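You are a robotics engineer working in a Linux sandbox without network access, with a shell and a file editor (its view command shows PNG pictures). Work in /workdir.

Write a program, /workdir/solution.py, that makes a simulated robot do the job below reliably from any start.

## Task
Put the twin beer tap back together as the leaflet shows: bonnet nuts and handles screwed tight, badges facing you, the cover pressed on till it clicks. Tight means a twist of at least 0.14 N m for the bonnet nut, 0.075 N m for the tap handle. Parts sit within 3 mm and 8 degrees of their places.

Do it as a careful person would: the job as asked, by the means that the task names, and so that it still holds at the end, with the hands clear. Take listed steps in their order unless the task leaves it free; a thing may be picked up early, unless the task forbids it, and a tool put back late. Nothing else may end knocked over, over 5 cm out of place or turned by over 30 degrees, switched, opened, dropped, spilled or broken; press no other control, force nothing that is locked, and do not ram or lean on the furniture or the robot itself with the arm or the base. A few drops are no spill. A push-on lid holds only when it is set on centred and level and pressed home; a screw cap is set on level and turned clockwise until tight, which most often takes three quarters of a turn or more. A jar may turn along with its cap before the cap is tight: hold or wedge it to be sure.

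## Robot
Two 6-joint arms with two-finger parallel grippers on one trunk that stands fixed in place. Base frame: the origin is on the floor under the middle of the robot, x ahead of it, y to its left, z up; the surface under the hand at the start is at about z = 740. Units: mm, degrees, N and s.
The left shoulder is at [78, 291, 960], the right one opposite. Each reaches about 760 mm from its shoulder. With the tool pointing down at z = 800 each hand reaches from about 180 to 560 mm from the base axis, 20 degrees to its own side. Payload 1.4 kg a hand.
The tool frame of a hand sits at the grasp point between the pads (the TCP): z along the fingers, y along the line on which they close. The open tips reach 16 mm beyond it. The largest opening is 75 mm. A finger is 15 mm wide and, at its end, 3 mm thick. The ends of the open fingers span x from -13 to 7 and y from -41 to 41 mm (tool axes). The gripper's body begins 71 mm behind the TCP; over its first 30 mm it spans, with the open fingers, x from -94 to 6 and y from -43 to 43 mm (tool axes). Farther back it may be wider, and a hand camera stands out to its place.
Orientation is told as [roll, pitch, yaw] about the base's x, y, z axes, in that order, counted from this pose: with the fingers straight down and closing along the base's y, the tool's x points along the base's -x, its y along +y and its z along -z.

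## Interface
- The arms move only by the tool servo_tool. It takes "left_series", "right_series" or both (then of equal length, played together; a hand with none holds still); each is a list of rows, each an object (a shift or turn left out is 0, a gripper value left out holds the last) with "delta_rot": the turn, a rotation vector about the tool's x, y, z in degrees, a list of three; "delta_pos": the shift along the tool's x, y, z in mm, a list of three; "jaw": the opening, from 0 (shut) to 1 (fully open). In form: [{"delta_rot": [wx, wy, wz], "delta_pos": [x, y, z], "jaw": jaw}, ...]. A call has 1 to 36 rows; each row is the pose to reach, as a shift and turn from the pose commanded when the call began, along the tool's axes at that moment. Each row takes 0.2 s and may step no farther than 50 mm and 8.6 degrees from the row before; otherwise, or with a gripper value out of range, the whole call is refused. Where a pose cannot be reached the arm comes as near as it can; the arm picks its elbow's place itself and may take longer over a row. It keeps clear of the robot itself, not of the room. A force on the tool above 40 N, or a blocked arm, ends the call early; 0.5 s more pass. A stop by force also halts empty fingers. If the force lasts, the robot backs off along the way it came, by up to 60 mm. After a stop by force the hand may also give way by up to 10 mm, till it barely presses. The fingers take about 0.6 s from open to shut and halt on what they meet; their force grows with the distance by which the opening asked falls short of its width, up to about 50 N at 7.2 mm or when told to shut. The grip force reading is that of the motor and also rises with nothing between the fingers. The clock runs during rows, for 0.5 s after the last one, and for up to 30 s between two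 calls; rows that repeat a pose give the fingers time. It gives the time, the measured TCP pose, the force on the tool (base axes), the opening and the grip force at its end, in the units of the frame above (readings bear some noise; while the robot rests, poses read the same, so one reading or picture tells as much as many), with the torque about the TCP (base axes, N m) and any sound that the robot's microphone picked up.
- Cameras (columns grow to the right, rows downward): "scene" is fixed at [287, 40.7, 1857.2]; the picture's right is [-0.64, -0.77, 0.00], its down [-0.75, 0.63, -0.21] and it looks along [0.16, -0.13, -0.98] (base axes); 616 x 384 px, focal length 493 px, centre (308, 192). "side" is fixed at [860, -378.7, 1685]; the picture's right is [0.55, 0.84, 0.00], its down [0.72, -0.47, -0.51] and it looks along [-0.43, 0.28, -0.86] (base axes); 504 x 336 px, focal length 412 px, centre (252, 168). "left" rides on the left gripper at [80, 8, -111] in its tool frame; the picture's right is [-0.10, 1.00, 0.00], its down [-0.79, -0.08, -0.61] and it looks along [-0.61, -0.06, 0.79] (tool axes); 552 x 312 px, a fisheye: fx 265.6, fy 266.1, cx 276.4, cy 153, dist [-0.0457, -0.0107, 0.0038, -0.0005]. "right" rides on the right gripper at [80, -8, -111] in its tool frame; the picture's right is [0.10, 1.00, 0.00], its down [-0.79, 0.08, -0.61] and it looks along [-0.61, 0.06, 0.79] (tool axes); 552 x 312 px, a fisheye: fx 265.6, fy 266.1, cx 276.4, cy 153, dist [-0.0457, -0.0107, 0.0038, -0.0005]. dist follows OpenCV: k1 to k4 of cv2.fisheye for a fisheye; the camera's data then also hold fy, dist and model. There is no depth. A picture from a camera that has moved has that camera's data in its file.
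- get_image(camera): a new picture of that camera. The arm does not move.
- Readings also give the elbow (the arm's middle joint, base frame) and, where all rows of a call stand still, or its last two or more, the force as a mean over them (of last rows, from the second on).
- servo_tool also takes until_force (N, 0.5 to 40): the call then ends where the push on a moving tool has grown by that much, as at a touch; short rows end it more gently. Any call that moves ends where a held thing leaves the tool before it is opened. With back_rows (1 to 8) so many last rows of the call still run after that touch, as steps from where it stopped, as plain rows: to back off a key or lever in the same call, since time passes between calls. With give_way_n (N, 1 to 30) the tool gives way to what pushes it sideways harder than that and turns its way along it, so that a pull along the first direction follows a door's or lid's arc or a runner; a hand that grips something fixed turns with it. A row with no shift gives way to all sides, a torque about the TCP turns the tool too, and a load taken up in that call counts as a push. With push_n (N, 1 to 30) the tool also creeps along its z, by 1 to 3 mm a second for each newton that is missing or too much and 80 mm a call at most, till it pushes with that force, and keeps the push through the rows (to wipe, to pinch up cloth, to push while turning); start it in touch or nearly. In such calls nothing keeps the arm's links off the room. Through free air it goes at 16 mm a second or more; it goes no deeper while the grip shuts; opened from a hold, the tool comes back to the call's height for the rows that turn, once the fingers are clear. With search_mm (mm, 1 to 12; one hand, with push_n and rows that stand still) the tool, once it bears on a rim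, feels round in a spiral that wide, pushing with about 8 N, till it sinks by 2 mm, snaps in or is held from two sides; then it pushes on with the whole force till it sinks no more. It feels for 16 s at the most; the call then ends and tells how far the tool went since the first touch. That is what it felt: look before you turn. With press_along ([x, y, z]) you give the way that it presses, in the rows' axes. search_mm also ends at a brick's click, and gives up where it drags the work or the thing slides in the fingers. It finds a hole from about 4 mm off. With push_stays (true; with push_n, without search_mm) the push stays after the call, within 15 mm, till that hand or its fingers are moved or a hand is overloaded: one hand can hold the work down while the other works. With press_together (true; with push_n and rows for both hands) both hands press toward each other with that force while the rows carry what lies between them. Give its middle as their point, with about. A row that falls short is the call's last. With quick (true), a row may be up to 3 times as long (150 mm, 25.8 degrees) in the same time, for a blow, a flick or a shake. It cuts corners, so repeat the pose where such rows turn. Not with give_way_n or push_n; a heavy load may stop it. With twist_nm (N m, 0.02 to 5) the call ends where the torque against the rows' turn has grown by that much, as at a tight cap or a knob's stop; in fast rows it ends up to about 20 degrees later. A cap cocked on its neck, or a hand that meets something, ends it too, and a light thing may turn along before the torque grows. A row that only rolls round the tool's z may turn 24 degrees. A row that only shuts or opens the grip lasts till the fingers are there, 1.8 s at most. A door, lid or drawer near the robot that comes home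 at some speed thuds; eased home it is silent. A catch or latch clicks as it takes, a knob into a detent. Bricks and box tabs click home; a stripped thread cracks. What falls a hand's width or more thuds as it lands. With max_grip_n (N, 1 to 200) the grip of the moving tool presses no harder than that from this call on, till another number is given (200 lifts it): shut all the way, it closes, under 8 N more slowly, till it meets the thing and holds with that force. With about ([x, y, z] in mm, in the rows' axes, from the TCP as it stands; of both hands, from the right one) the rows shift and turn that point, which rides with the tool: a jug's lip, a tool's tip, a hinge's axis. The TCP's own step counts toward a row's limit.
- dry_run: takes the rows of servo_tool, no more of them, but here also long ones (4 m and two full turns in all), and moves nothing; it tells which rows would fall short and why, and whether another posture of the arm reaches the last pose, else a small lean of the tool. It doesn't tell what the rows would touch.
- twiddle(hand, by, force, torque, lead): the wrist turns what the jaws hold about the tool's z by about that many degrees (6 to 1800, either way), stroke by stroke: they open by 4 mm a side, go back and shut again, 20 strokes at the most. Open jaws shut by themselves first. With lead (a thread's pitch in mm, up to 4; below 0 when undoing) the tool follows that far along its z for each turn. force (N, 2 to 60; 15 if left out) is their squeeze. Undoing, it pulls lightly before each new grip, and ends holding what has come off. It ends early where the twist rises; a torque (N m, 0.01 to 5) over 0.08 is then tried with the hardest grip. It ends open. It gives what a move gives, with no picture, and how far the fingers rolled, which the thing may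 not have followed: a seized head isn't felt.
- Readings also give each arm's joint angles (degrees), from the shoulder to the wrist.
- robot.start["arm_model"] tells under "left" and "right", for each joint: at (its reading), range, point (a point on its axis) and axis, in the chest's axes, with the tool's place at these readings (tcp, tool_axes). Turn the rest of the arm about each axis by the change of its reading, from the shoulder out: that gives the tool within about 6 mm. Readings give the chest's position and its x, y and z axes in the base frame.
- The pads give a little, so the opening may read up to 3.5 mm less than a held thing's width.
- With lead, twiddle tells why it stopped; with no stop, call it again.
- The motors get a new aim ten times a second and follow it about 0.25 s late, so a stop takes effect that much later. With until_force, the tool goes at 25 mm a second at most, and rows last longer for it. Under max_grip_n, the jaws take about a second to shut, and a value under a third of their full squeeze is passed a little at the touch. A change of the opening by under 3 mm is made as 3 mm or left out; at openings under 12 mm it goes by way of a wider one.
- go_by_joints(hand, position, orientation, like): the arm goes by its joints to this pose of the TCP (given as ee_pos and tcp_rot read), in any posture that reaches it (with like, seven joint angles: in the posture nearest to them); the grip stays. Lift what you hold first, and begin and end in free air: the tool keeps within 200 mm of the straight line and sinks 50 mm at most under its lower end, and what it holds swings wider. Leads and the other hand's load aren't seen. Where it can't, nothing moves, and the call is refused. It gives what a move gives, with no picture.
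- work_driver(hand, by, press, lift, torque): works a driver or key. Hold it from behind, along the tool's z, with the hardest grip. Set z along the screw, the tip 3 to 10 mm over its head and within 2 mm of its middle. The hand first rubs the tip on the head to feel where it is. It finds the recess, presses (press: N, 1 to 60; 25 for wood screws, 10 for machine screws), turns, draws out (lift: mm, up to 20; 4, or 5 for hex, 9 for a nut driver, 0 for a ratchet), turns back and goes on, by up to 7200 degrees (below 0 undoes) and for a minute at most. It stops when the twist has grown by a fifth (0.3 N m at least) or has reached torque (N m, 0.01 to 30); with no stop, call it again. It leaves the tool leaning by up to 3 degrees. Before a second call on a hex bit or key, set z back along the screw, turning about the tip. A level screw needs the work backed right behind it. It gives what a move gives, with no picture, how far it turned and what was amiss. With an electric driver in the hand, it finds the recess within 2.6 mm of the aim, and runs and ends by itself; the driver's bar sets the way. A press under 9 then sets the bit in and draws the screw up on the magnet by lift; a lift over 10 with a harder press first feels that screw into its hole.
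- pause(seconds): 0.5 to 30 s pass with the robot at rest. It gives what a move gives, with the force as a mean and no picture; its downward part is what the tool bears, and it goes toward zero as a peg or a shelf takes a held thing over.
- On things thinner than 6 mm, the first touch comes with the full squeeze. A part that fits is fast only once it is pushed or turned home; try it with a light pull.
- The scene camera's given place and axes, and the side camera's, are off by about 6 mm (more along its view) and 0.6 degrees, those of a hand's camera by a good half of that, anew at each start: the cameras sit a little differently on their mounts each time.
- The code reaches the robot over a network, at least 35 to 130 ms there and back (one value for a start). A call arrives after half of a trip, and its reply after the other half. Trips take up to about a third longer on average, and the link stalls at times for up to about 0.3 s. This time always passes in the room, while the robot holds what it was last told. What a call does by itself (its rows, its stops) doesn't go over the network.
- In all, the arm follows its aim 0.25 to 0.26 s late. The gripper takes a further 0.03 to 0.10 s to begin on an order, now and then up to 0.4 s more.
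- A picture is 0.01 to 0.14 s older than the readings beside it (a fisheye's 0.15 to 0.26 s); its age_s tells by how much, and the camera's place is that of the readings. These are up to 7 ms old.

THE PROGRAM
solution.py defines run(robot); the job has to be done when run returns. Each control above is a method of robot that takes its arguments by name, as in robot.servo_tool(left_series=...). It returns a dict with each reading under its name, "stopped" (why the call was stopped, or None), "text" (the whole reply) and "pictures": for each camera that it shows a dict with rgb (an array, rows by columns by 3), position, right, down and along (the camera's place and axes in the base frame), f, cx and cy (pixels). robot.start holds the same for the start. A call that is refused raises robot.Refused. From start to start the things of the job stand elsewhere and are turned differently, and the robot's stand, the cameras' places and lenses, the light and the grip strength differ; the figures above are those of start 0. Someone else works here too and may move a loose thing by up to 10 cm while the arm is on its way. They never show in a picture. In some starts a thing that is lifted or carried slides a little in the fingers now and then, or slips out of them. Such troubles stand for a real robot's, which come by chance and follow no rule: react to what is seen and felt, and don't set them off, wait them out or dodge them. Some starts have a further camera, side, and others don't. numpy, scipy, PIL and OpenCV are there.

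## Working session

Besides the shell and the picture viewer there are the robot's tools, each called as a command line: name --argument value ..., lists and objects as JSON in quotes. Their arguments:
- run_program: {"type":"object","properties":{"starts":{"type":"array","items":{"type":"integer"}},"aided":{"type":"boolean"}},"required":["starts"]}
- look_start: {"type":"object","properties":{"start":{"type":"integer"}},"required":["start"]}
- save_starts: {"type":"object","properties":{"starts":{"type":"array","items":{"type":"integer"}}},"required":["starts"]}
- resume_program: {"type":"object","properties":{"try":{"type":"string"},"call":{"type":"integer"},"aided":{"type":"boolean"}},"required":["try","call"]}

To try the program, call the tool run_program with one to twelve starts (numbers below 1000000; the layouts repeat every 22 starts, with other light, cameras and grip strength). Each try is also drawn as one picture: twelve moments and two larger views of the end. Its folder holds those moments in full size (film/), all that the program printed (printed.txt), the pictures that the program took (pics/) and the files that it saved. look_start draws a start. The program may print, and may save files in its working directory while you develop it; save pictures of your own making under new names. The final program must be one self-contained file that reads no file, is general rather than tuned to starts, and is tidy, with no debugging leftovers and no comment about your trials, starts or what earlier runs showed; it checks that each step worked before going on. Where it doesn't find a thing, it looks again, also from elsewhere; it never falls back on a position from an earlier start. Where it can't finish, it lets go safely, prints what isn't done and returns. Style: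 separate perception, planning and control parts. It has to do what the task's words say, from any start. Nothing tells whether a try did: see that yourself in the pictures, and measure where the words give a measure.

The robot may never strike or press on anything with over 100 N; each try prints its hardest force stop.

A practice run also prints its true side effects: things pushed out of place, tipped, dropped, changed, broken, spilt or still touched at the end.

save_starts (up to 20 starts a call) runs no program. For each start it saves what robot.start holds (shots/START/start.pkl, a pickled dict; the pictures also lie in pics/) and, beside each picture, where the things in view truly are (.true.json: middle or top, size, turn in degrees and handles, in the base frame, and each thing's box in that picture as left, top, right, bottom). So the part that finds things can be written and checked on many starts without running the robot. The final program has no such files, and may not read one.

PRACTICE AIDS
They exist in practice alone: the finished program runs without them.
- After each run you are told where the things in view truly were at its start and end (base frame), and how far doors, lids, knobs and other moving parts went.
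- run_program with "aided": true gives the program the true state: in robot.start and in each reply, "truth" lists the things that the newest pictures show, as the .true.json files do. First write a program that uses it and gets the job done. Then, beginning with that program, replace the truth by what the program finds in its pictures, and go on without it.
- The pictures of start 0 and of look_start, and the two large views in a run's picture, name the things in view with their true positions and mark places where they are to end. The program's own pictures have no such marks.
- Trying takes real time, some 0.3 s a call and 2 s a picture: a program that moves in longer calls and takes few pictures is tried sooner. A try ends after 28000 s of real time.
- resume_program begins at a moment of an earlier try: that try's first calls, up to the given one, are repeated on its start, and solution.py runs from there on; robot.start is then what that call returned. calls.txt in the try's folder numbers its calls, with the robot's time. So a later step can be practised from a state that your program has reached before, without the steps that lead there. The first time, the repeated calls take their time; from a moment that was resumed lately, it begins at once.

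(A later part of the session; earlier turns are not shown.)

```bash
cd /workdir && cat src/q_cell.py src/p_arm.py
```

```text
# ----------------------------------------------------------------------------
# Control: both arms in their surroundings, and looking round
# ----------------------------------------------------------------------------

class Cell:
    """The two arms and what is known of the things round them."""

    def __init__(self, robot):
        self.robot, self.survey = robot, Survey()
        self.arms = {side: Arm(robot, side, self.survey) for side in SIDES}
        self.fixed_cameras = [name for name in robot.start.get("pictures", ["scene"]) if name not in SIDES]
        self.usable, self.pictures, self.parts, self.awkward, self.setbacks = [], [], [], [], []

    def clutter(self, without=None):
        """The solids of the parts that are not on the tap."""
        return [solid for part in self.parts if part is not without and part.match > 0.55 for solid in part.solids()]

    def other(self, arm):
        return self.arms["left" if arm.side == "right" else "right"]

    def room(self, arm):
        return Room(self.survey.solids() + self.clutter(), self.other(arm).body())

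    def room_to_plan(self, without=None):
        return Room(self.survey.solids() + self.clutter(without), setbacks=self.setbacks)

    def mishaps_at(self, part):
        return sum(norm(part.middle - place) < 20 for place in self.awkward)

    def park(self, arm):
        goal = inverse(Pose((240, 290 * sign_of(arm.side), 1010), TOOL_DOWN), arm.side)
        if joint_way(arm.joints, goal) > 40:
            arm.travel(goal, self.room(arm))

    def picture(self, camera):
        """A new picture in which the robot's own parts are marked as hiding what lies behind them."""
        if camera in SIDES:
            picture = self.arms[camera].picture()
        else:
            picture = Picture(camera, self.robot.get_image(camera=camera)["pictures"][camera])
            self.survey.place(picture)
        picture.cover_solids(Solids(stand(0)))
        for side in SIDES:
            if side != camera:
                picture.cover_balls(self.arms[side].body())
        return picture

    def views(self, arm, target, choices, blockers=()):
        """A list with one picture of a point, or with none, from the best (turn, lean, distance) that the hand can reach."""
        mount, bearing, room = self.survey.mounts[arm.side], heading(target - shoulder(arm.side)), self.room(arm)
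        blockers, points = Solids(stand(16) + list(blockers)), target + 3 * UP + 10 * circle(6)
        tools = [view_pose(mount, target, bearing + turn, lean, distance) for turn, lean, distance in choices]
        for hidden, tool in sorted(((blockers.hide(points, tool(mount.p)).sum() // 2, tool) for tool in tools), key=first):
            joints = self.survey.joints_for(arm.side, tool)
            if hidden < 3 and joint_room(joints) >= 3 and room.gap(arm.balls(joints)) >= 20:
                with suppress(NoWay):
                    arm.travel(joints, room)
                    return [self.picture(arm.side)]
        return []

    def find_tap(self):
        survey = self.survey
        for arm in self.arms.values():
            self.park(arm)
        self.pictures = [self.picture(camera) for camera in self.fixed_cameras + list(SIDES)]
        fixed = self.pictures[:-2]
        if not (survey.find_tap(fixed[:1]) or survey.find_tap(self.pictures)):
            raise Trouble("the tap is not in sight")
        for picture in fixed:
            survey.align([picture])
            survey.improve(picture)
        survey.find_others(self.pictures)
        self.stock_boards()

    def stock_boards(self):
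        self.parts = [Part(kind, self.survey.pose(side + " board") @ racked(kind, side), guided=True)
                      for side in SIDES for kind in (LEVER, BADGE) if side + " board" in self.survey.known]

    def calibrate(self, arm):
        """Learns how this arm's readings err, by looking at its fingers and at the tap from several places."""
        survey, tap = self.survey, self.survey.pose("tap")
        shots = []
        for opening in (24, 75):
            arm.grip(opening)
            shots.append((arm.picture(), arm.width))
        survey.mounts[arm.side], fit = find_mount(shots, survey.mounts[arm.side])
        dbg("mount", arm.side, survey.mounts[arm.side].p, fit)  # DBG
        body, board = tap((-40, 0, 60)), tap((-90, 270 * sign_of(arm.side), 0))
        pictures = []
        for target, turn, lean, distance in ((board, 0, 10, 330), (body, 0, 20, 330), (body, 30, 30, 300), (body, -30, 35, 280),
                                             (body, 0, 45, 260), (body, 0, 10, 260), (board, 0, 35, 250)):
            pictures += self.views(arm, target, [(turn, lean, distance + extra) for extra in (0, 60, 120, 180)])
        if len(pictures) >= 3 and survey.align(pictures[:4]) > 0.5:
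            self.usable.append(arm)
            for picture in pictures:
                survey.improve(picture)
            self.pictures += pictures
        self.park(arm)

    def look_round(self):
        """Finds the tap, calibrates the arms that can reach it, and then finds the boards exactly."""
        survey = self.survey
        self.find_tap()
        for arm in self.arms.values():
            if norm((survey.pose("tap")((NECK_X, 0, 0)) - shoulder(arm.side))[:2]) < 740:
                self.calibrate(arm)
        if not self.usable:
            raise Trouble("neither hand's camera could be matched with the tap")
        blind = [side for side in SIDES if self.arms[side] not in self.usable]
        self.pictures = [picture for picture in self.pictures if picture.name not in blind]
        for picture in self.pictures:
            survey.place(picture)
        survey.find_others([picture for k, picture in enumerate(self.pictures) if k % 2 or picture.name not in SIDES])
        for picture in self.pictures:
            survey.improve(picture, survey.known)
        for picture in self.pictures:
            survey.place(picture)
        self.stock_boards()
        self.take_stock(self.pictures, LOOSE_KINDS)
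        self.pictures = []

    def sights(self, pictures):
        hulls = [hull for part in self.parts if part.kind not in LOOSE_KINDS for hull in part.hulls()]
        return [Sight(picture, self.survey, hulls) for picture in pictures]

    def take_stock(self, pictures, kinds, limit=10):
        """Adds the likely places of parts of these kinds to the list."""
        for found in find_parts(self.sights(pictures), self.survey, kinds, limit):
            known = [part for part in self.parts if part.kind is found.kind and overlap(part, found)]
            if all(0 < part.match < found.match for part in known):
                self.parts = [part for part in self.parts if part not in known] + [found]
        dbg("stock", [(p.kind.name[:4], *p.middle.astype(int).tolist(), round(float(p.match), 2)) for p in self.parts])  # DBG

    def close_views(self, part):
        """Pictures of a part from two sides, taken by the nearest hand."""
        arm = min(self.usable, key=lambda arm: norm(part.middle - shoulder(arm.side)))
        self.park(self.other(arm))
        others = [other for other in self.parts if other.match > 0.7 and not overlap(other, part)]
        blockers, pictures = self.survey.solids() + [solid for other in others for solid in other.solids()], []
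        for turns in ((-20, -40, 0, -60), (25, 45, 10, 65)):
            choices = [(turn, lean, distance) for distance in (220, 290, 380) for lean in (20, 30, 10, 40, 50, 0) for turn in turns]
            pictures += self.views(arm, part.middle, choices, blockers)
        for picture in pictures:
            self.survey.improve(picture, self.survey.known, self.clutter())
        return pictures

    def inspect(self, guess):
        """Looks closely at a guess; gives the part as it truly lies, or None, and the pictures."""
        pictures = self.close_views(guess)
        if guess.kind not in LOOSE_KINDS:
            return guess, pictures
        guess.match = 0.0
        if not pictures:
            return None, pictures
        sights = self.sights(pictures)
        part = measure_part(guess.kind, guess.middle, sights, self.survey)
        dbg("inspect", part.kind.name, part.middle, part.tilt, part.match)  # DBG
        if part.match < 0.62:
            return None, pictures
        for k, other in enumerate(self.parts):
            near = norm(other.middle - part.middle) < 70 + other.kind.height / 2
            if near and other.kind in LOOSE_KINDS and other.match > 0.45:
                self.parts[k] = other = measure_part(other.kind, other.middle, sights, self.survey)
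                if overlap(other, part) and other.kind is not part.kind and other.match > part.match + 0.03:
                    return None, pictures
        self.parts = [other for other in self.parts if other is not guess and not overlap(other, part)] + [part]
        return part, pictures

    def search(self, kind, places):
        """Looks for parts of one kind anew, with the fixed cameras and with the hands' cameras turned on these places."""
        pictures = []
        for place in places:
            arm = min(self.usable, key=lambda arm: norm(place - shoulder(arm.side)))
            self.park(self.other(arm))
            for turn in (-25, 25):
                pictures += self.views(arm, place, itertools.product([turn, 2 * turn], (10, 20, 0, 35), (300, 370, 450)))
        for arm in self.arms.values():
            self.park(arm)
        pictures += [self.picture(camera) for camera in self.fixed_cameras]
        for picture in pictures:
            self.survey.improve(picture, self.survey.known, self.clutter())
        self.take_stock(pictures, [kind])

    def find(self, kind, side, wanted, lost_at=None):
        """A part for the seat on this side, of which `wanted` are still loose, with close pictures of it."""
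        tap = self.survey.pose("tap")
        rounds = [[], [tap((-170, y, 0)) for y in (250, 0, -250)], [tap((60, y, 0)) for y in (330, 110, -110, -330)],
                  [tap((x, y, 0)) for x in (-280, -40) for y in (450, 150, -150, -450)]]
        if lost_at is not None:
            rounds[0] = [lost_at * [1, 1, 0] + TABLE * UP]
        for number, places in enumerate(rounds):
            if places:
                if number % 3 == 0:
                    self.parts = [part for part in self.parts if part.match > 0]
                self.search(kind, places)
            for _ in range(4):
                guesses = sorted((part for part in self.parts if part.kind is kind and part.match > 0.4),
                                 key=lambda part: -part.match)
                guesses = [guess for guess in guesses[:wanted] if guess.match > guesses[0].match - 0.25]
                if guesses:
                    part, pictures = self.inspect(min(guesses, key=lambda guess: (
                        self.mishaps_at(guess), -tap.inv(guess.middle)[1] * sign_of(side))))
                    if part:
                        return part, pictures
        raise Hopeless("no %s could be found" % kind.name)


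# ----------------------------------------------------------------------------
# Control: one arm
# ----------------------------------------------------------------------------

class Trouble(Exception):
    """A step did not work out."""


class NoWay(Trouble):
    """No free path leads there; nothing has moved."""


class Astray(Trouble):
    """The part that was let go over its seat is not on it."""


class Hopeless(Trouble):
    """Another try would not help."""


class Arm:
    """Moves one arm to true poses, by way of the survey's estimate of its errors."""

    STIFFNESS = np.array([320.0, 320.0, 320.0, 18.0, 17.0, 17.0])

    def __init__(self, robot, side, survey):
        self.robot, self.side, self.survey = robot, side, survey
        self.read(robot.start)
        self.aim = self.reading
        self.load, self.lag = np.zeros((0, 4)), np.zeros(6)

    def read(self, reply):
        roll, pitch, yaw = reply[self.side + "_tcp_rot"]
        self.reply = reply
        self.reading = Pose(reply[self.side + "_ee_pos"], rz(yaw) @ ry(pitch) @ rx(roll) @ TOOL_DOWN)
        self.joints = inverse(self.reading, self.side)
        self.width = float(reply[self.side + "_grip_width"])
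        self.force = np.array(reply[self.side + "_ft_force"], float)
        self.torque = np.array(reply[self.side + "_ft_torque"], float)
        self.survey.moved(self.side, self.joints)

    @property
    def pose(self):
        return self.survey.tool(self.side, self.joints)

    def heard(self, sound):
        return any(sound in line for line in self.reply["text"].splitlines() if "heard" in line)

    def balls(self, joints=None, width=None):
        """Balls round the arm, the hand and its load when the joints read like this."""
        joints = self.joints if joints is None else joints
        hand = np.concatenate([finger_balls(self.width if width is None else width), palm_balls(self.side), self.load])
        return np.concatenate([placed(hand, self.survey.tool(self.side, joints)), link_balls(joints, self.side)[1]])

    def body(self):
        return np.concatenate([self.balls(), upper_arm_balls(self.joints, self.side)])

    def send(self, aims, opening=None, **options):
        """Runs through poses as the arm reads them; tells why it stopped early, if it did."""
        count = math.ceil(max(norm(aims[0].p - self.aim.p) / 45, norm(turn_of(aims[0].R @ self.aim.R.T)) / 8))
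        aims = [self.aim.toward(aims[0], k / count) for k in range(1, count)] + list(aims)
        rows = [{"delta_pos": self.aim.inv(aim.p).tolist(), "delta_rot": turn_of(self.aim.R.T @ aim.R).tolist()}
                for aim in aims]
        if opening is not None:
            rows[0]["jaw"] = min(1.0, opening / 75.0)
        self.read(self.robot.servo_tool(**{self.side + "_series": rows}, **options))
        stopped = self.reply["stopped"] or ("out of reach" if "out of reach" in self.reply["text"] else None)
        self.aim, self.lag = (self.reading, np.zeros(6)) if stopped else (aims[-1], self.lag)
        trace(self, aims, opening, options)  # DBG
        return stopped

    def travel(self, goal, room, opening=None):
        """Goes through free air to the pose where the joints read `goal`."""
        hand = np.concatenate([finger_balls(max(self.width, opening or 0)), palm_balls(self.side), self.load])

        def gap_at(joints):
            balls = np.concatenate([placed(hand, self.survey.tool(self.side, joints)), link_balls(joints, self.side)[1]])
            return min(room.gap(balls), (balls[:, 2] - balls[:, 3]).min() - TABLE - NUT.height + 10)

        corners = find_path(self.joints, goal, gap_at, self.side, 22.0) or find_path(self.joints, goal, gap_at, self.side, 9.0)
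        if corners is None:
            raise NoWay("there is no free way for the %s hand" % self.side)
        aims, last = [], self.aim
        for a, b in zip(corners, corners[1:]):
            steps = [forward(joints, self.side) for joints in between(a, b, 5)]
            for pose, following in zip(steps, steps[1:] + [None]):
                if following is None or norm(following.p - last.p) > 40 or norm(turn_of(following.R @ last.R.T)) > 7.5:
                    aims.append(last := pose)
        aims.append(last)
        for start in range(0, len(aims), 36):
            if self.send(aims[start:start + 36], opening):
                raise Trouble("the %s hand was stopped on its way" % self.side)
        self.lag = self.measured_lag()

    def joints_for(self, pose):
        joints = self.survey.joints_for(self.side, pose)
        if joint_room(joints) < -1:
            raise Trouble("the %s hand cannot reach that far" % self.side)
        return joints

    def aim_for(self, pose, push=None, point=None):
        """What to command so that the tool has this pose and, as its joints give, pushes so at a point."""
        joints = self.joints_for(pose)
        if push is not None:
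            levers = jacobian(joints, self.side, pose.inv(point))[:3] * math.degrees(1e-3)
            joints = joints + np.degrees(levers.T @ push / self.STIFFNESS)
        return forward(joints - self.lag, self.side)

    def glide(self, pose, step=12.0, opening=None, **options):
        """Goes to a pose in a straight line, by `step` millimetres a row."""
        goal = self.aim_for(pose)
        count = max(norm(goal.p - self.aim.p) / step, norm(turn_of(goal.R @ self.aim.R.T)) / 6, 1)
        count = min(math.ceil(count), 35)
        aims = [self.aim.toward(goal, (k + 1) / count) for k in range(count)]
        return self.send(aims + [goal], opening, **options)

    def measured_lag(self):
        return self.joints - inverse(self.aim, self.side)

    def move(self, pose, within=2.0, step=12.0):
        """Glides to a pose through free air and makes up for what the joints lag behind."""
        lag, miss = self.lag, np.zeros(3)
        for _ in range(3):
            stopped, before, miss = self.glide(pose, step), miss, self.pose.p - pose.p
            if stopped or norm(miss) > 6 and miss @ before > 0.7 * before @ before > 25:
                self.lag = lag
                self.glide(self.pose)
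                raise Trouble("the %s hand met something" % self.side)
            self.lag = self.lag + (self.measured_lag() - self.lag) * (1.0 if norm(miss) > 5 and miss @ before >= 0 else 0.5)
            if norm(miss) < within:
                break

    def grip(self, opening, force=200):
        self.send([self.aim] * 2, opening, max_grip_n=force)

    def back_off(self):
        """Lets go of whatever the fingers squeeze, and lifts a low hand a little."""
        self.load = np.zeros((0, 4))
        if self.reply[self.side + "_finger_force"] > 5:
            self.grip(self.width + 12)
        higher = self.pose.shifted(25 * UP)
        if higher.p[2] < TABLE + 260 and joint_room(self.survey.joints_for(self.side, higher)) > 0:
            self.glide(higher)

    def picture(self):
        picture = Picture(self.side, self.robot.get_image(camera=self.side)["pictures"][self.side])
        picture.joints, picture.width = self.joints, self.width
        self.survey.mounts.setdefault(self.side, self.reading.inv @ picture.given)
        self.survey.place(picture)
        for s in (1, -1):
            corners = [corner for level in FINGER_LEVELS for corner in finger_corners(level, self.width, s)]
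            picture.cover(picture.tool(corners), 3)
        picture.cover(picture.tool(grid(np.linspace(-94, 8, 5), np.linspace(-60, 60, 9), -62)), 3)
        return picture
```

```bash
cd /workdir && cat src/d_survey.py
```

```text
# ----------------------------------------------------------------------------
# Perception: the fixed things, and how far the arms' readings are off
# ----------------------------------------------------------------------------

def grid(xs, ys, z):
    return [(x, y, z) for x in xs for y in ys]


TAP_LOOK = [("brass", 1.0, grid((-8, 0, 8), (-8, 0, 8), BOSS_TOP)),
            ("grey", 1.0, grid((-12, 12), (-95, -70, -40, 40, 70, 95), 78) + grid((-45,), (-100, -35, 0, 35, 100), 6)),
            ("grey", 1.0, grid((-35, -55, -76, -95, -115), (-TAP_Y, TAP_Y), 72)),
            ("grey", -1.0, grid((-100, -130), (-120, -20, 20, 120), 30) + grid((-30, 30), (-140, 140), 30))]
BOARD_LOOK = [("wood", 2.0, grid((-65, -30, 10, 65), (-105, -50, 0, 50, 105), BOARD_TOP)),
              ("wood", -1.0, grid((-87, 87), (-100, -35, 35, 100), 5) + grid((-60, 0, 60), (-127, 127), 5)),
              ("mat", 1.0, grid((-87, 87), (-100, -35, 35, 100), 5) + grid((-60, 0, 60), (-127, 127), 5))]
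LEAFLET_LOOK = [("paper", 2.0, [(x, y, 1.73 * x) for x in (6, 40, 90, 140) for y in (-198, -100, 0, 100, 198)]),
                ("mat", 1.0, grid((-14,), (-190, -100, 0, 100, 190), 0)),
                ("paper", -1.0, [(x, y, 1.73 * x) for x in (10, 50, 100) for y in (-226, 226)])]


def place_on_table(pictures, look, yaws, allowed=lambda places: True):
    """The (x, y, yaw) at which a pattern of colours best matches the pictures, and the match from -1 to 1."""
    layers = [[(2 * cv2.GaussianBlur(picture.colour(colour), (0, 0), 1.0) - 1) * picture.free
               for colour, _, _ in look] for picture in pictures]

    def match(tries):
        c, s = np.cos(np.radians(tries[:, 2:])), np.sin(np.radians(tries[:, 2:]))
        total = 0.0
        for k, (_, weight, points) in enumerate(look):
            x, y, z = np.array(points, float).T
            world = np.stack([tries[:, :1] + c * x - s * y, tries[:, 1:2] + s * x + c * y, 0 * c + z + TABLE], -1)
            pixels = [picture.pixels(world) for picture in pictures]
            votes = sum(look_up(layer[k], uv) for layer, uv in zip(layers, pixels))
            seen = sum(look_up(picture.free, uv) for picture, uv in zip(pictures, pixels))
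            total = total + weight * (votes / np.maximum(seen, 1)).mean(1)
        return np.where(allowed(tries * [1, 1, 0]), total / sum(abs(weight) for _, weight, _ in look), -1)

    places = np.array(grid(np.arange(150.0, 950, 16), np.arange(-800.0, 800, 16), 0))
    places = places[allowed(places) & (places[:, 0] > 0)]
    tries = np.concatenate([places + [0, 0, yaw] for yaw in yaws])
    scores = np.concatenate([match(part) for part in np.array_split(tries, len(yaws))])
    random = np.random.default_rng(0)
    for spread in (8, 4, 2):
        best = tries[np.argsort(-scores)[:20]]
        tries = np.concatenate([best, best.repeat(40, 0) + random.normal(0, spread, (800, 3)) * [1, 1, 0.6]])
        scores = match(tries)
    return tries[np.argmax(scores)], float(scores.max())


def find_mount(shots, given):
    """The pose of a hand's camera in the frame of its fingers, from (picture, opening) pairs."""
    outlines = [finger_outline(width) for _, width in shots]
    shifts = np.array([(x, y, z) for x in np.arange(-10.0, 11) for y in np.arange(-8.0, 9) for z in np.arange(-12.0, 13, 2)])
    scores = 0
    for (picture, _), (points, tangents) in zip(shots, outlines):
        outline = Outline(picture, points, tangents, given.inv, masked=False)
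        strength = cv2.GaussianBlur(np.minimum(outline.profiles(60, 1.0)[1], 0.06), (5, 1), 1.2)
        across = np.einsum("ni,nij->jn", outline.normals, outline.jacobian[..., :3])
        index = np.clip(-shifts @ given.R @ across + 60.5, 0, 120).astype(int)
        scores = scores + strength[np.arange(len(strength)), index].sum(1)
    x, _, support = fit_edges(
        lambda x: [nudged_pose(given, x).inv] * len(shots),
        lambda x, poses: [Outline(shot[0], *edges, pose, masked=False)
                          for shot, edges, pose in zip(shots, outlines, poses)],
        np.zeros(6), information_of([3.5] * 3, [0.25] * 3), (2.5, 2, 1.5, 1, 0.8),
        start=np.r_[shifts[np.argmax(scores)], 0, 0, 0])
    return nudged_pose(given, x), share_of(support)


def share_of(support):
    return sum(found for found, _ in support) / (sum(whole for _, whole in support) + 1e-6)


def shrunk(seen, size, middle):
    """The pose, in a camera's frame, at which a model looks like a thing that is `size` times as large."""
    return seen.shifted(seen(middle) * (1 / size - 1))


def slots(sizes):
    ends = np.cumsum(list(sizes.values()))
    return {name: np.arange(end - size, end) for (name, size), end in zip(sizes.items(), ends)}


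class Survey:
    """One estimate, improved by every picture, of where things are and how the arms' readings err.

    An arm's errors are six lasting joint offsets, six that fade as the joint moves, a shift of the fingers,
    a shift and tilt of its base, and the sag of its wrist. A lever in the tap may tilt about its ball.
    One part at a time is followed, lying or in a hand.
    """

    ARM = [1.2, 1.2, 1.2, 1.8, 1.8, 2.5, 0.2, 0.15, 0.15, 0.25, 0.25, 0.25, 2, 1, 2, 8, 5, 3, 0.5, 0.8, 0.5]
    CAMERA, THING = [6, 6, 9, 0.6, 0.6, 0.6], [25, 25, 4]
    DEVIATIONS = {"left": ARM, "right": ARM, "scene": CAMERA, "side": CAMERA,
                  "tap": THING, "left board": THING, "right board": THING, "part": [5] * 6, "part size": [0.015],
                  "left lever": [1, 1], "right lever": [1, 1]}
    SLOTS = slots({name: len(deviations) for name, deviations in DEVIATIONS.items()})
    FADING, SAG, SLIDE = 12.0, 0.7, [3.5, 0.3, 3.5, 1, 8, 1]

    def __init__(self):
        self.covariance = np.diag(np.concatenate(list(self.DEVIATIONS.values())) ** 2)
        self.x = np.zeros(len(self.covariance))
        self.shapes = {"tap": TAP, "left board": BOARDS["left"], "right board": BOARDS["right"]}
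        self.mounts, self.joints, self.known, self.furniture = {}, {}, [], {}
        self.leaflet, self.bare, self.part_pose, self.holder = None, None, Pose(), None

    def state(self, name, x=None):
        return (self.x if x is None else x)[self.SLOTS[name]]

    def pose(self, name, x=None):
        state = self.state(name, x)
        if name == "part":
            return self.frame(self.holder, x) @ nudged_pose(self.part_pose, state)
        if name.endswith("lever"):
            seat = seat_of(LEVER, name.split()[0])
            return self.pose("tap", x) @ seat.turned(ry(state[0]) @ rx(state[1]), seat(BALL))
        return on_table(*state)

    def frame(self, hand, x=None):
        return self.tool(hand, self.joints[hand], x) if hand else Pose()

    @property
    def held(self):
        """The pose of the followed part in the tool that holds it."""
        return nudged_pose(self.part_pose, self.state("part"))

    def _fade(self, side, shares, deviations):
        kept, play = np.ones(len(self.x)), self.SLOTS[side][6:12]
        kept[play] = shares
        self.x *= kept
        self.covariance *= np.outer(kept, kept)
        self.covariance[play, play] += np.square(deviations) * (1 - kept[play] ** 2)

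    def moved(self, side, joints):
        """Lets the passing part of the joint offsets fade with the way that each joint has gone."""
        self._fade(side, np.exp(-np.abs(joints - self.joints.get(side, joints)) / self.FADING), self.ARM[6:12])
        self.joints[side] = joints

    def strained(self, side, scale):
        """Allows for the arm's having bent under a load, or having sprung back if the scale is 1."""
        self._fade(side, 0.0, scale * np.array(self.ARM[6:12]))

    def _offsets(self, joints, error):
        offsets = error[:6] + error[6:12]
        offsets[3] += (self.SAG + error[20]) * math.sin(math.radians(joints[1:4].sum()))
        return offsets

    @staticmethod
    def _base(side, error):
        return Pose(error[15:18]).turned(rx(error[18]) @ ry(error[19]), shoulder(side))

    def tool(self, side, joints, x=None):
        """The true pose of a tool whose joints read like this."""
        error = self.state(side, x)
        return self._base(side, error) @ forward(joints + self._offsets(joints, error), side) @ Pose(error[12:15])

    def joints_for(self, side, pose):
        """What the joints read when the tool truly has this pose; None if the arm is too short."""
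        error = self.state(side)
        joints = inverse(self._base(side, error).inv @ pose @ Pose(-error[12:15]), side)
        return None if joints is None else joints - self._offsets(joints - self._offsets(joints, error), error)

    def camera(self, picture, x=None):
        if picture.name in SIDES:
            return self.tool(picture.name, picture.joints, x) @ self.mounts[picture.name]
        return nudged_pose(picture.given, self.state(picture.name, x))

    def place(self, picture):
        picture.camera = self.camera(picture)
        if picture.name in SIDES:
            picture.tool = picture.camera @ self.mounts[picture.name].inv

    def solids(self):
        found = [solid for name in self.known for solid in self.shapes[name].at(self.pose(name))]
        return found + [solid for solids in self.furniture.values() for solid in solids]

    def ground(self, points):
        """The height of the table, a board or the tap's plate under these points."""
        heights = np.full(points.shape[:-1], TABLE)
        for name in (name for name in self.known if not name.endswith("lever")):
            corners, local = self.shapes[name].hulls[0], self.pose(name).inv(points)
            over = ((local > corners[0]) & (local < corners[-1]))[..., :2].all(-1)
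            heights[over] = TABLE + corners[-1, 2]
        return heights

    def find_walls(self, pictures):
        """Takes whatever lies beyond the mat's left and right edges for walls."""
        tap, reaches = self.pose("tap"), np.arange(300.0, 1100, 10)
        for s in (1, -1):
            points = tap(np.array(grid(np.arange(-330.0, 200, 25), s * reaches, 0)).reshape(-1, len(reaches), 3))
            seen, green = (votes.sum(0) for votes in self._mat_votes(pictures, points))
            bare = (seen > 4) & (green < 0.3 * seen)
            edges = reaches[:-3][bare[:-3] & bare[1:-2] & bare[3:]]
            dbg("wall", s, edges[:1])  # DBG
            if len(edges):
                wall = Box((-900, s * (edges[0] - 20), 0), (900, s * (edges[0] + 500), 2000), None)
                self.furniture["wall %d" % s] = moved_solids(wall.solids, tap)

    def find_bare_mat(self, pictures):
        """Notes the points near the robot round which the pictures show the mat."""
        xs, ys = np.arange(180.0, 600, 15), np.arange(-600.0, 600, 15)
        points = np.array(grid(xs, ys, TABLE)).reshape(len(xs), len(ys), 3)
        seen, green = self._mat_votes(pictures, points)
        self.bare = points[cv2.blur(np.float32(green > 0.5 * seen), (7, 7)) > 0.75]

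    @staticmethod
    def _mat_votes(pictures, points):
        """In how many pictures each point is in view, and in how many it has the mat's colour."""
        seen = green = 0
        for picture in pictures:
            uv = picture.pixels(points)
            seen, green = seen + look_up(picture.free, uv), green + look_up(picture.free * picture.colour("mat"), uv)
        return seen, green

    def find_tap(self, pictures):
        """Looks for the tap and the leaflet by their colours; tells whether the tap was found."""
        tap, match = place_on_table(pictures, TAP_LOOK, np.arange(-90, 91, 10))
        dbg("tap", tap, match)  # DBG
        if match > 0.4:
            self.reset("tap", tap, [15, 15, 3])
        return match > 0.4

    def find_leaflet(self, pictures):
        """Looks for the leaflet behind the tap; if it does not show, room is left for one."""
        tap, yaw = self.pose("tap"), self.state("tap")[2]
        place, match = place_on_table(pictures, LEAFLET_LOOK, yaw + np.arange(-30, 31, 10),
                                      lambda places: np.abs(tap.inv(places)[:, :2] - [200, 0]).max(1) < 180)
        edges = LEAFLET_FACE.edges(np.array([-500.0, 0, 500]))
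        fitted, _, support = fit_edges(
            lambda x: [picture.camera.inv @ on_table(*x) for picture in pictures],
            lambda _, poses: [Outline(picture, *edges, seen) for picture, seen in zip(pictures, poses)],
            place, information_of([10, 10, 3]), (4, 3, 2, 1.5, 1))
        dbg("leaflet", place, match, fitted, share_of(support))  # DBG
        self.leaflet = (on_table(*fitted) if match > 0.3 else tap @ Pose(120 * EX))(LEAFLET)
        self.furniture["leaflet"] = [hull_planes(self.leaflet)]

    def find_others(self, pictures):
        """Looks for the boards, the leaflet and the walls."""
        tap, yaw = self.pose("tap"), self.state("tap")[2]
        self.known = ["tap"]
        for side in SIDES:
            board, match = place_on_table(pictures, BOARD_LOOK, yaw + np.arange(-50, 51, 10),
                                          lambda places: tap.inv(places)[:, 1] * sign_of(side) > 100)
            dbg(side, "board", board, match)  # DBG
            if match > 0.4:
                self.reset(side + " board", board, [6, 6, 2.5])
        self.find_leaflet([picture for picture in pictures if picture.name not in SIDES])
        self.find_walls(pictures)
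        self.find_bare_mat(pictures)

    def reset(self, name, state, deviations):
        slot = self.SLOTS[name]
        self.x[slot], self.covariance[slot], self.covariance[:, slot] = state, 0, 0
        self.loosen(name, deviations)
        if name not in self.known + ["part", "part size"]:
            self.known.append(name)

    def loosen(self, name, deviations):
        """Allows for a thing having moved by about this much."""
        self.covariance[self.SLOTS[name], self.SLOTS[name]] += np.square(deviations)

    def loosen_grip(self, deviations):
        """Allows for the held part having shifted, and turned about the pads, by about this much."""
        change = np.eye(6)
        change[:3, 3:] = np.cross(np.eye(3), np.radians(self.held.p - PADS)).T
        self.covariance[np.ix_(self.SLOTS["part"], self.SLOTS["part"])] += change @ np.diag(np.square(deviations)) @ change.T

    def follow(self, shape, pose, deviations):
        """Begins to follow a part that lies at about this pose."""
        self.shapes["part"], self.part_pose, self.holder = shape, pose, None
        self.reset("part", 0, deviations)
        self.reset("part size", 0, self.DEVIATIONS["part size"])

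    def mount(self, kind, side):
        """Makes a part one with the tap."""
        seat, lever = seat_of(kind, side), side + " lever"
        if kind is LEVER:
            self.shapes[lever] = kind.shape
            self.reset(lever, 0, [5, 1])
        elif kind is HANDLE:
            self.shapes[lever] = Shape(*LEVER.shape.pieces, Fixed(kind.shape, seat_of(LEVER, side).inv @ seat))
        else:
            self.shapes["tap"] = Shape(*self.shapes["tap"].pieces, Fixed(kind.shape, seat))
        if kind in (NUT, HANDLE):
            self.reset(lever, 0, [0.6, 0.6])

    def _slopes(self, measure):
        base = measure(self.x)
        return base, np.array([measure(self.x + 1e-3 * axis) - base for axis in np.eye(len(self.x))]).T * 1e3

    def hand_over(self, hand):
        """From now on the followed part rides with this hand, or stays where it is if that is None."""
        def relative(x):
            return self.frame(hand, x).inv @ self.pose("part", x)

        pose, change = relative(self.x), np.eye(len(self.x))
        change[self.SLOTS["part"]] = self._slopes(lambda x: twist_between(pose, relative(x)))[1]
        self.covariance = change @ self.covariance @ change.T
        self.part_pose, self.holder, self.x[self.SLOTS["part"]] = pose, hand, 0

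    def observe(self, measure, deviations):
        """Takes in that measure(state) is zero, within these deviations."""
        miss, slopes = self._slopes(lambda x: np.atleast_1d(measure(x)))
        spread = slopes @ self.covariance @ slopes.T + np.diag(np.atleast_1d(deviations) ** 2.0)
        gain = np.linalg.solve(spread, slopes @ self.covariance).T
        self.x, self.covariance = self.x - gain @ miss, self.covariance - gain @ spread @ gain.T

    def _problem(self, pictures, names, others=()):
        """The states that bear on these things in these pictures, and the functions that fit_edges needs."""
        owners = {picture.name for picture in pictures} | set(names) | ({self.holder, "part size"} if "part" in names else set())
        active = np.concatenate([slot for name, slot in self.SLOTS.items() if name in owners])
        fixed = self.solids() + list(others)
        part = self.shapes["part"].at(self.pose("part")) if "part" in names or self.holder else []
        hand = moved_solids(hand_solids(pictures[0].width), self.frame(self.holder)) if self.holder else []
        blockers = {name: Solids(fixed + (hand if name == "part" else part)) for name in names}

        def poses_of(values):
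            x = self.x.copy()
            x[active] = values
            things = [self.pose(name, x) for name in names]
            sizes = [1 + self.state("part size", x)[0] * (name == "part") for name in names]
            return [shrunk(self.camera(picture, x).inv @ thing, size, self.shapes[name].middle)
                    for picture in pictures for name, thing, size in zip(names, things, sizes)]

        def outlines_of(_, poses):
            found = []
            for (picture, name), seen in zip(itertools.product(pictures, names), poses):
                points, tangents = self.shapes[name].edges(seen, np.zeros(3))
                keep = ~blockers[name].hide(self.pose(name)(points), self.pose(name)(seen.inv.p), 1.0)
                found.append(Outline(picture, points[keep], tangents[keep], seen, masked=not (name == "part" and hand)))
            return found

        return active, (poses_of, outlines_of, self.x[active]), self.covariance[np.ix_(active, active)]

    def _update(self, active, values, information):
        before = self.covariance[np.ix_(active, active)]
        gain = np.linalg.solve(before, self.covariance[active]).T
        self.x = self.x + gain @ (values - self.x[active])
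        self.covariance = self.covariance - gain @ (before - np.linalg.inv(information)) @ gain.T
        self.covariance = (self.covariance + self.covariance.T) / 2

    def align(self, pictures):
        """Brings the estimate near the truth by matching the tap in several pictures at once; gives the fit."""
        active, problem, covariance = self._problem(pictures, ["tap"])
        prior = np.linalg.inv(covariance)
        values, information, support = fit_edges(*problem, prior, (3.0, 2.0, 1.5, 1.2), search_edges(*problem, covariance))
        dbg("align", [p.name for p in pictures], np.round(support).tolist(), share_of(support))  # DBG
        if share_of(support) > 0.5:
            self._update(active, values, 0.98 * prior + 0.02 * information)
        return share_of(support)

    def _fit(self, picture, names, others=()):
        """The states that bear on the picture, their best values and information, and each thing's support."""
        active, problem, covariance = self._problem([picture], names, others)
        doubt = edge_doubt(*problem, covariance)
        if doubt is None:
            return None, {}
        start = search_edges(*problem, covariance) if doubt > 3 else None
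        values, information, support = fit_edges(*problem, np.linalg.inv(covariance), (3, 2, 1.4, 1, 0.8), start)
        dbg("improve", picture.name, "doubt %.1f" % doubt, list(names), np.round(support).tolist())  # DBG
        return (active, values, information), dict(zip(names, support))

    def improve(self, picture, names=("tap",), others=()):
        """Fits these things to a picture, in which the solids `others` may hide them; gives each one's fit."""
        if picture.name in SIDES:
            self.moved(picture.name, picture.joints)
        estimate, support = self._fit(picture, names, others)
        fits = {name: found / whole for name, (found, whole) in support.items() if whole > 5}
        good = [name for name in names if fits.get(name, 1) >= 0.4]
        if len(good) < len(names):
            return {**fits, **(self.improve(picture, good, others) if good else {})}
        if estimate:
            self._update(*estimate)
            self.place(picture)
        return fits

    def refind(self, guesses, pictures, others):
        """Follows the part anew from that (pose, deviations) guess which comes to fit the pictures best; gives the fit."""
        before, outcomes = (self.x, self.covariance), []
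        for rank, (pose, deviations) in enumerate(guesses):
            self.x, self.covariance = (values.copy() for values in before)
            self.follow(self.shapes["part"], pose, deviations)
            fits = [self.improve(picture, ["part"], others).get("part") for picture in pictures]
            fit = np.mean([fit for fit in fits if fit is not None] or [0.0])
            outcomes.append((fit - 0.03 * rank, self.x, self.covariance, self.part_pose))
        dbg("refind", [round(float(o[0]), 2) for o in outcomes])  # DBG
        fit, self.x, self.covariance, self.part_pose = max(outcomes, key=first)
        return fit

    def check_hold(self, picture, fresh):
        """Fits the held part to a picture, and gives the fit.

        Every picture shows it alike, so one counts only if the grip is fresh or the part has clearly slid.
        """
        firm, support = self._fit(picture, ["part"])
        found, whole = support.get("part", (0.0, 1.0))
        for scale in (1, 3) if found < 0.45 * whole else (1,):
            kept = self.covariance.copy()
            self.loosen_grip(np.multiply(self.SLIDE, scale))
            loose, support = self._fit(picture, ["part"])
            found_loose, whole_loose = support.get("part", (0.0, 1.0))
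            dbg("slide?", scale, found, whole, found_loose, whole_loose, loose and loose[1][-7:-1] - self.state("part"))  # DBG
            if found_loose > 1.1 * found + 3 and found_loose > 0.47 * whole_loose:
                dbg("SLID")  # DBG
                self._update(*loose)
                return found_loose / whole_loose
            self.covariance = kept
        if fresh and found > 0.4 * whole:
            self._update(*firm)
        return found / (whole + 1e-6)
```

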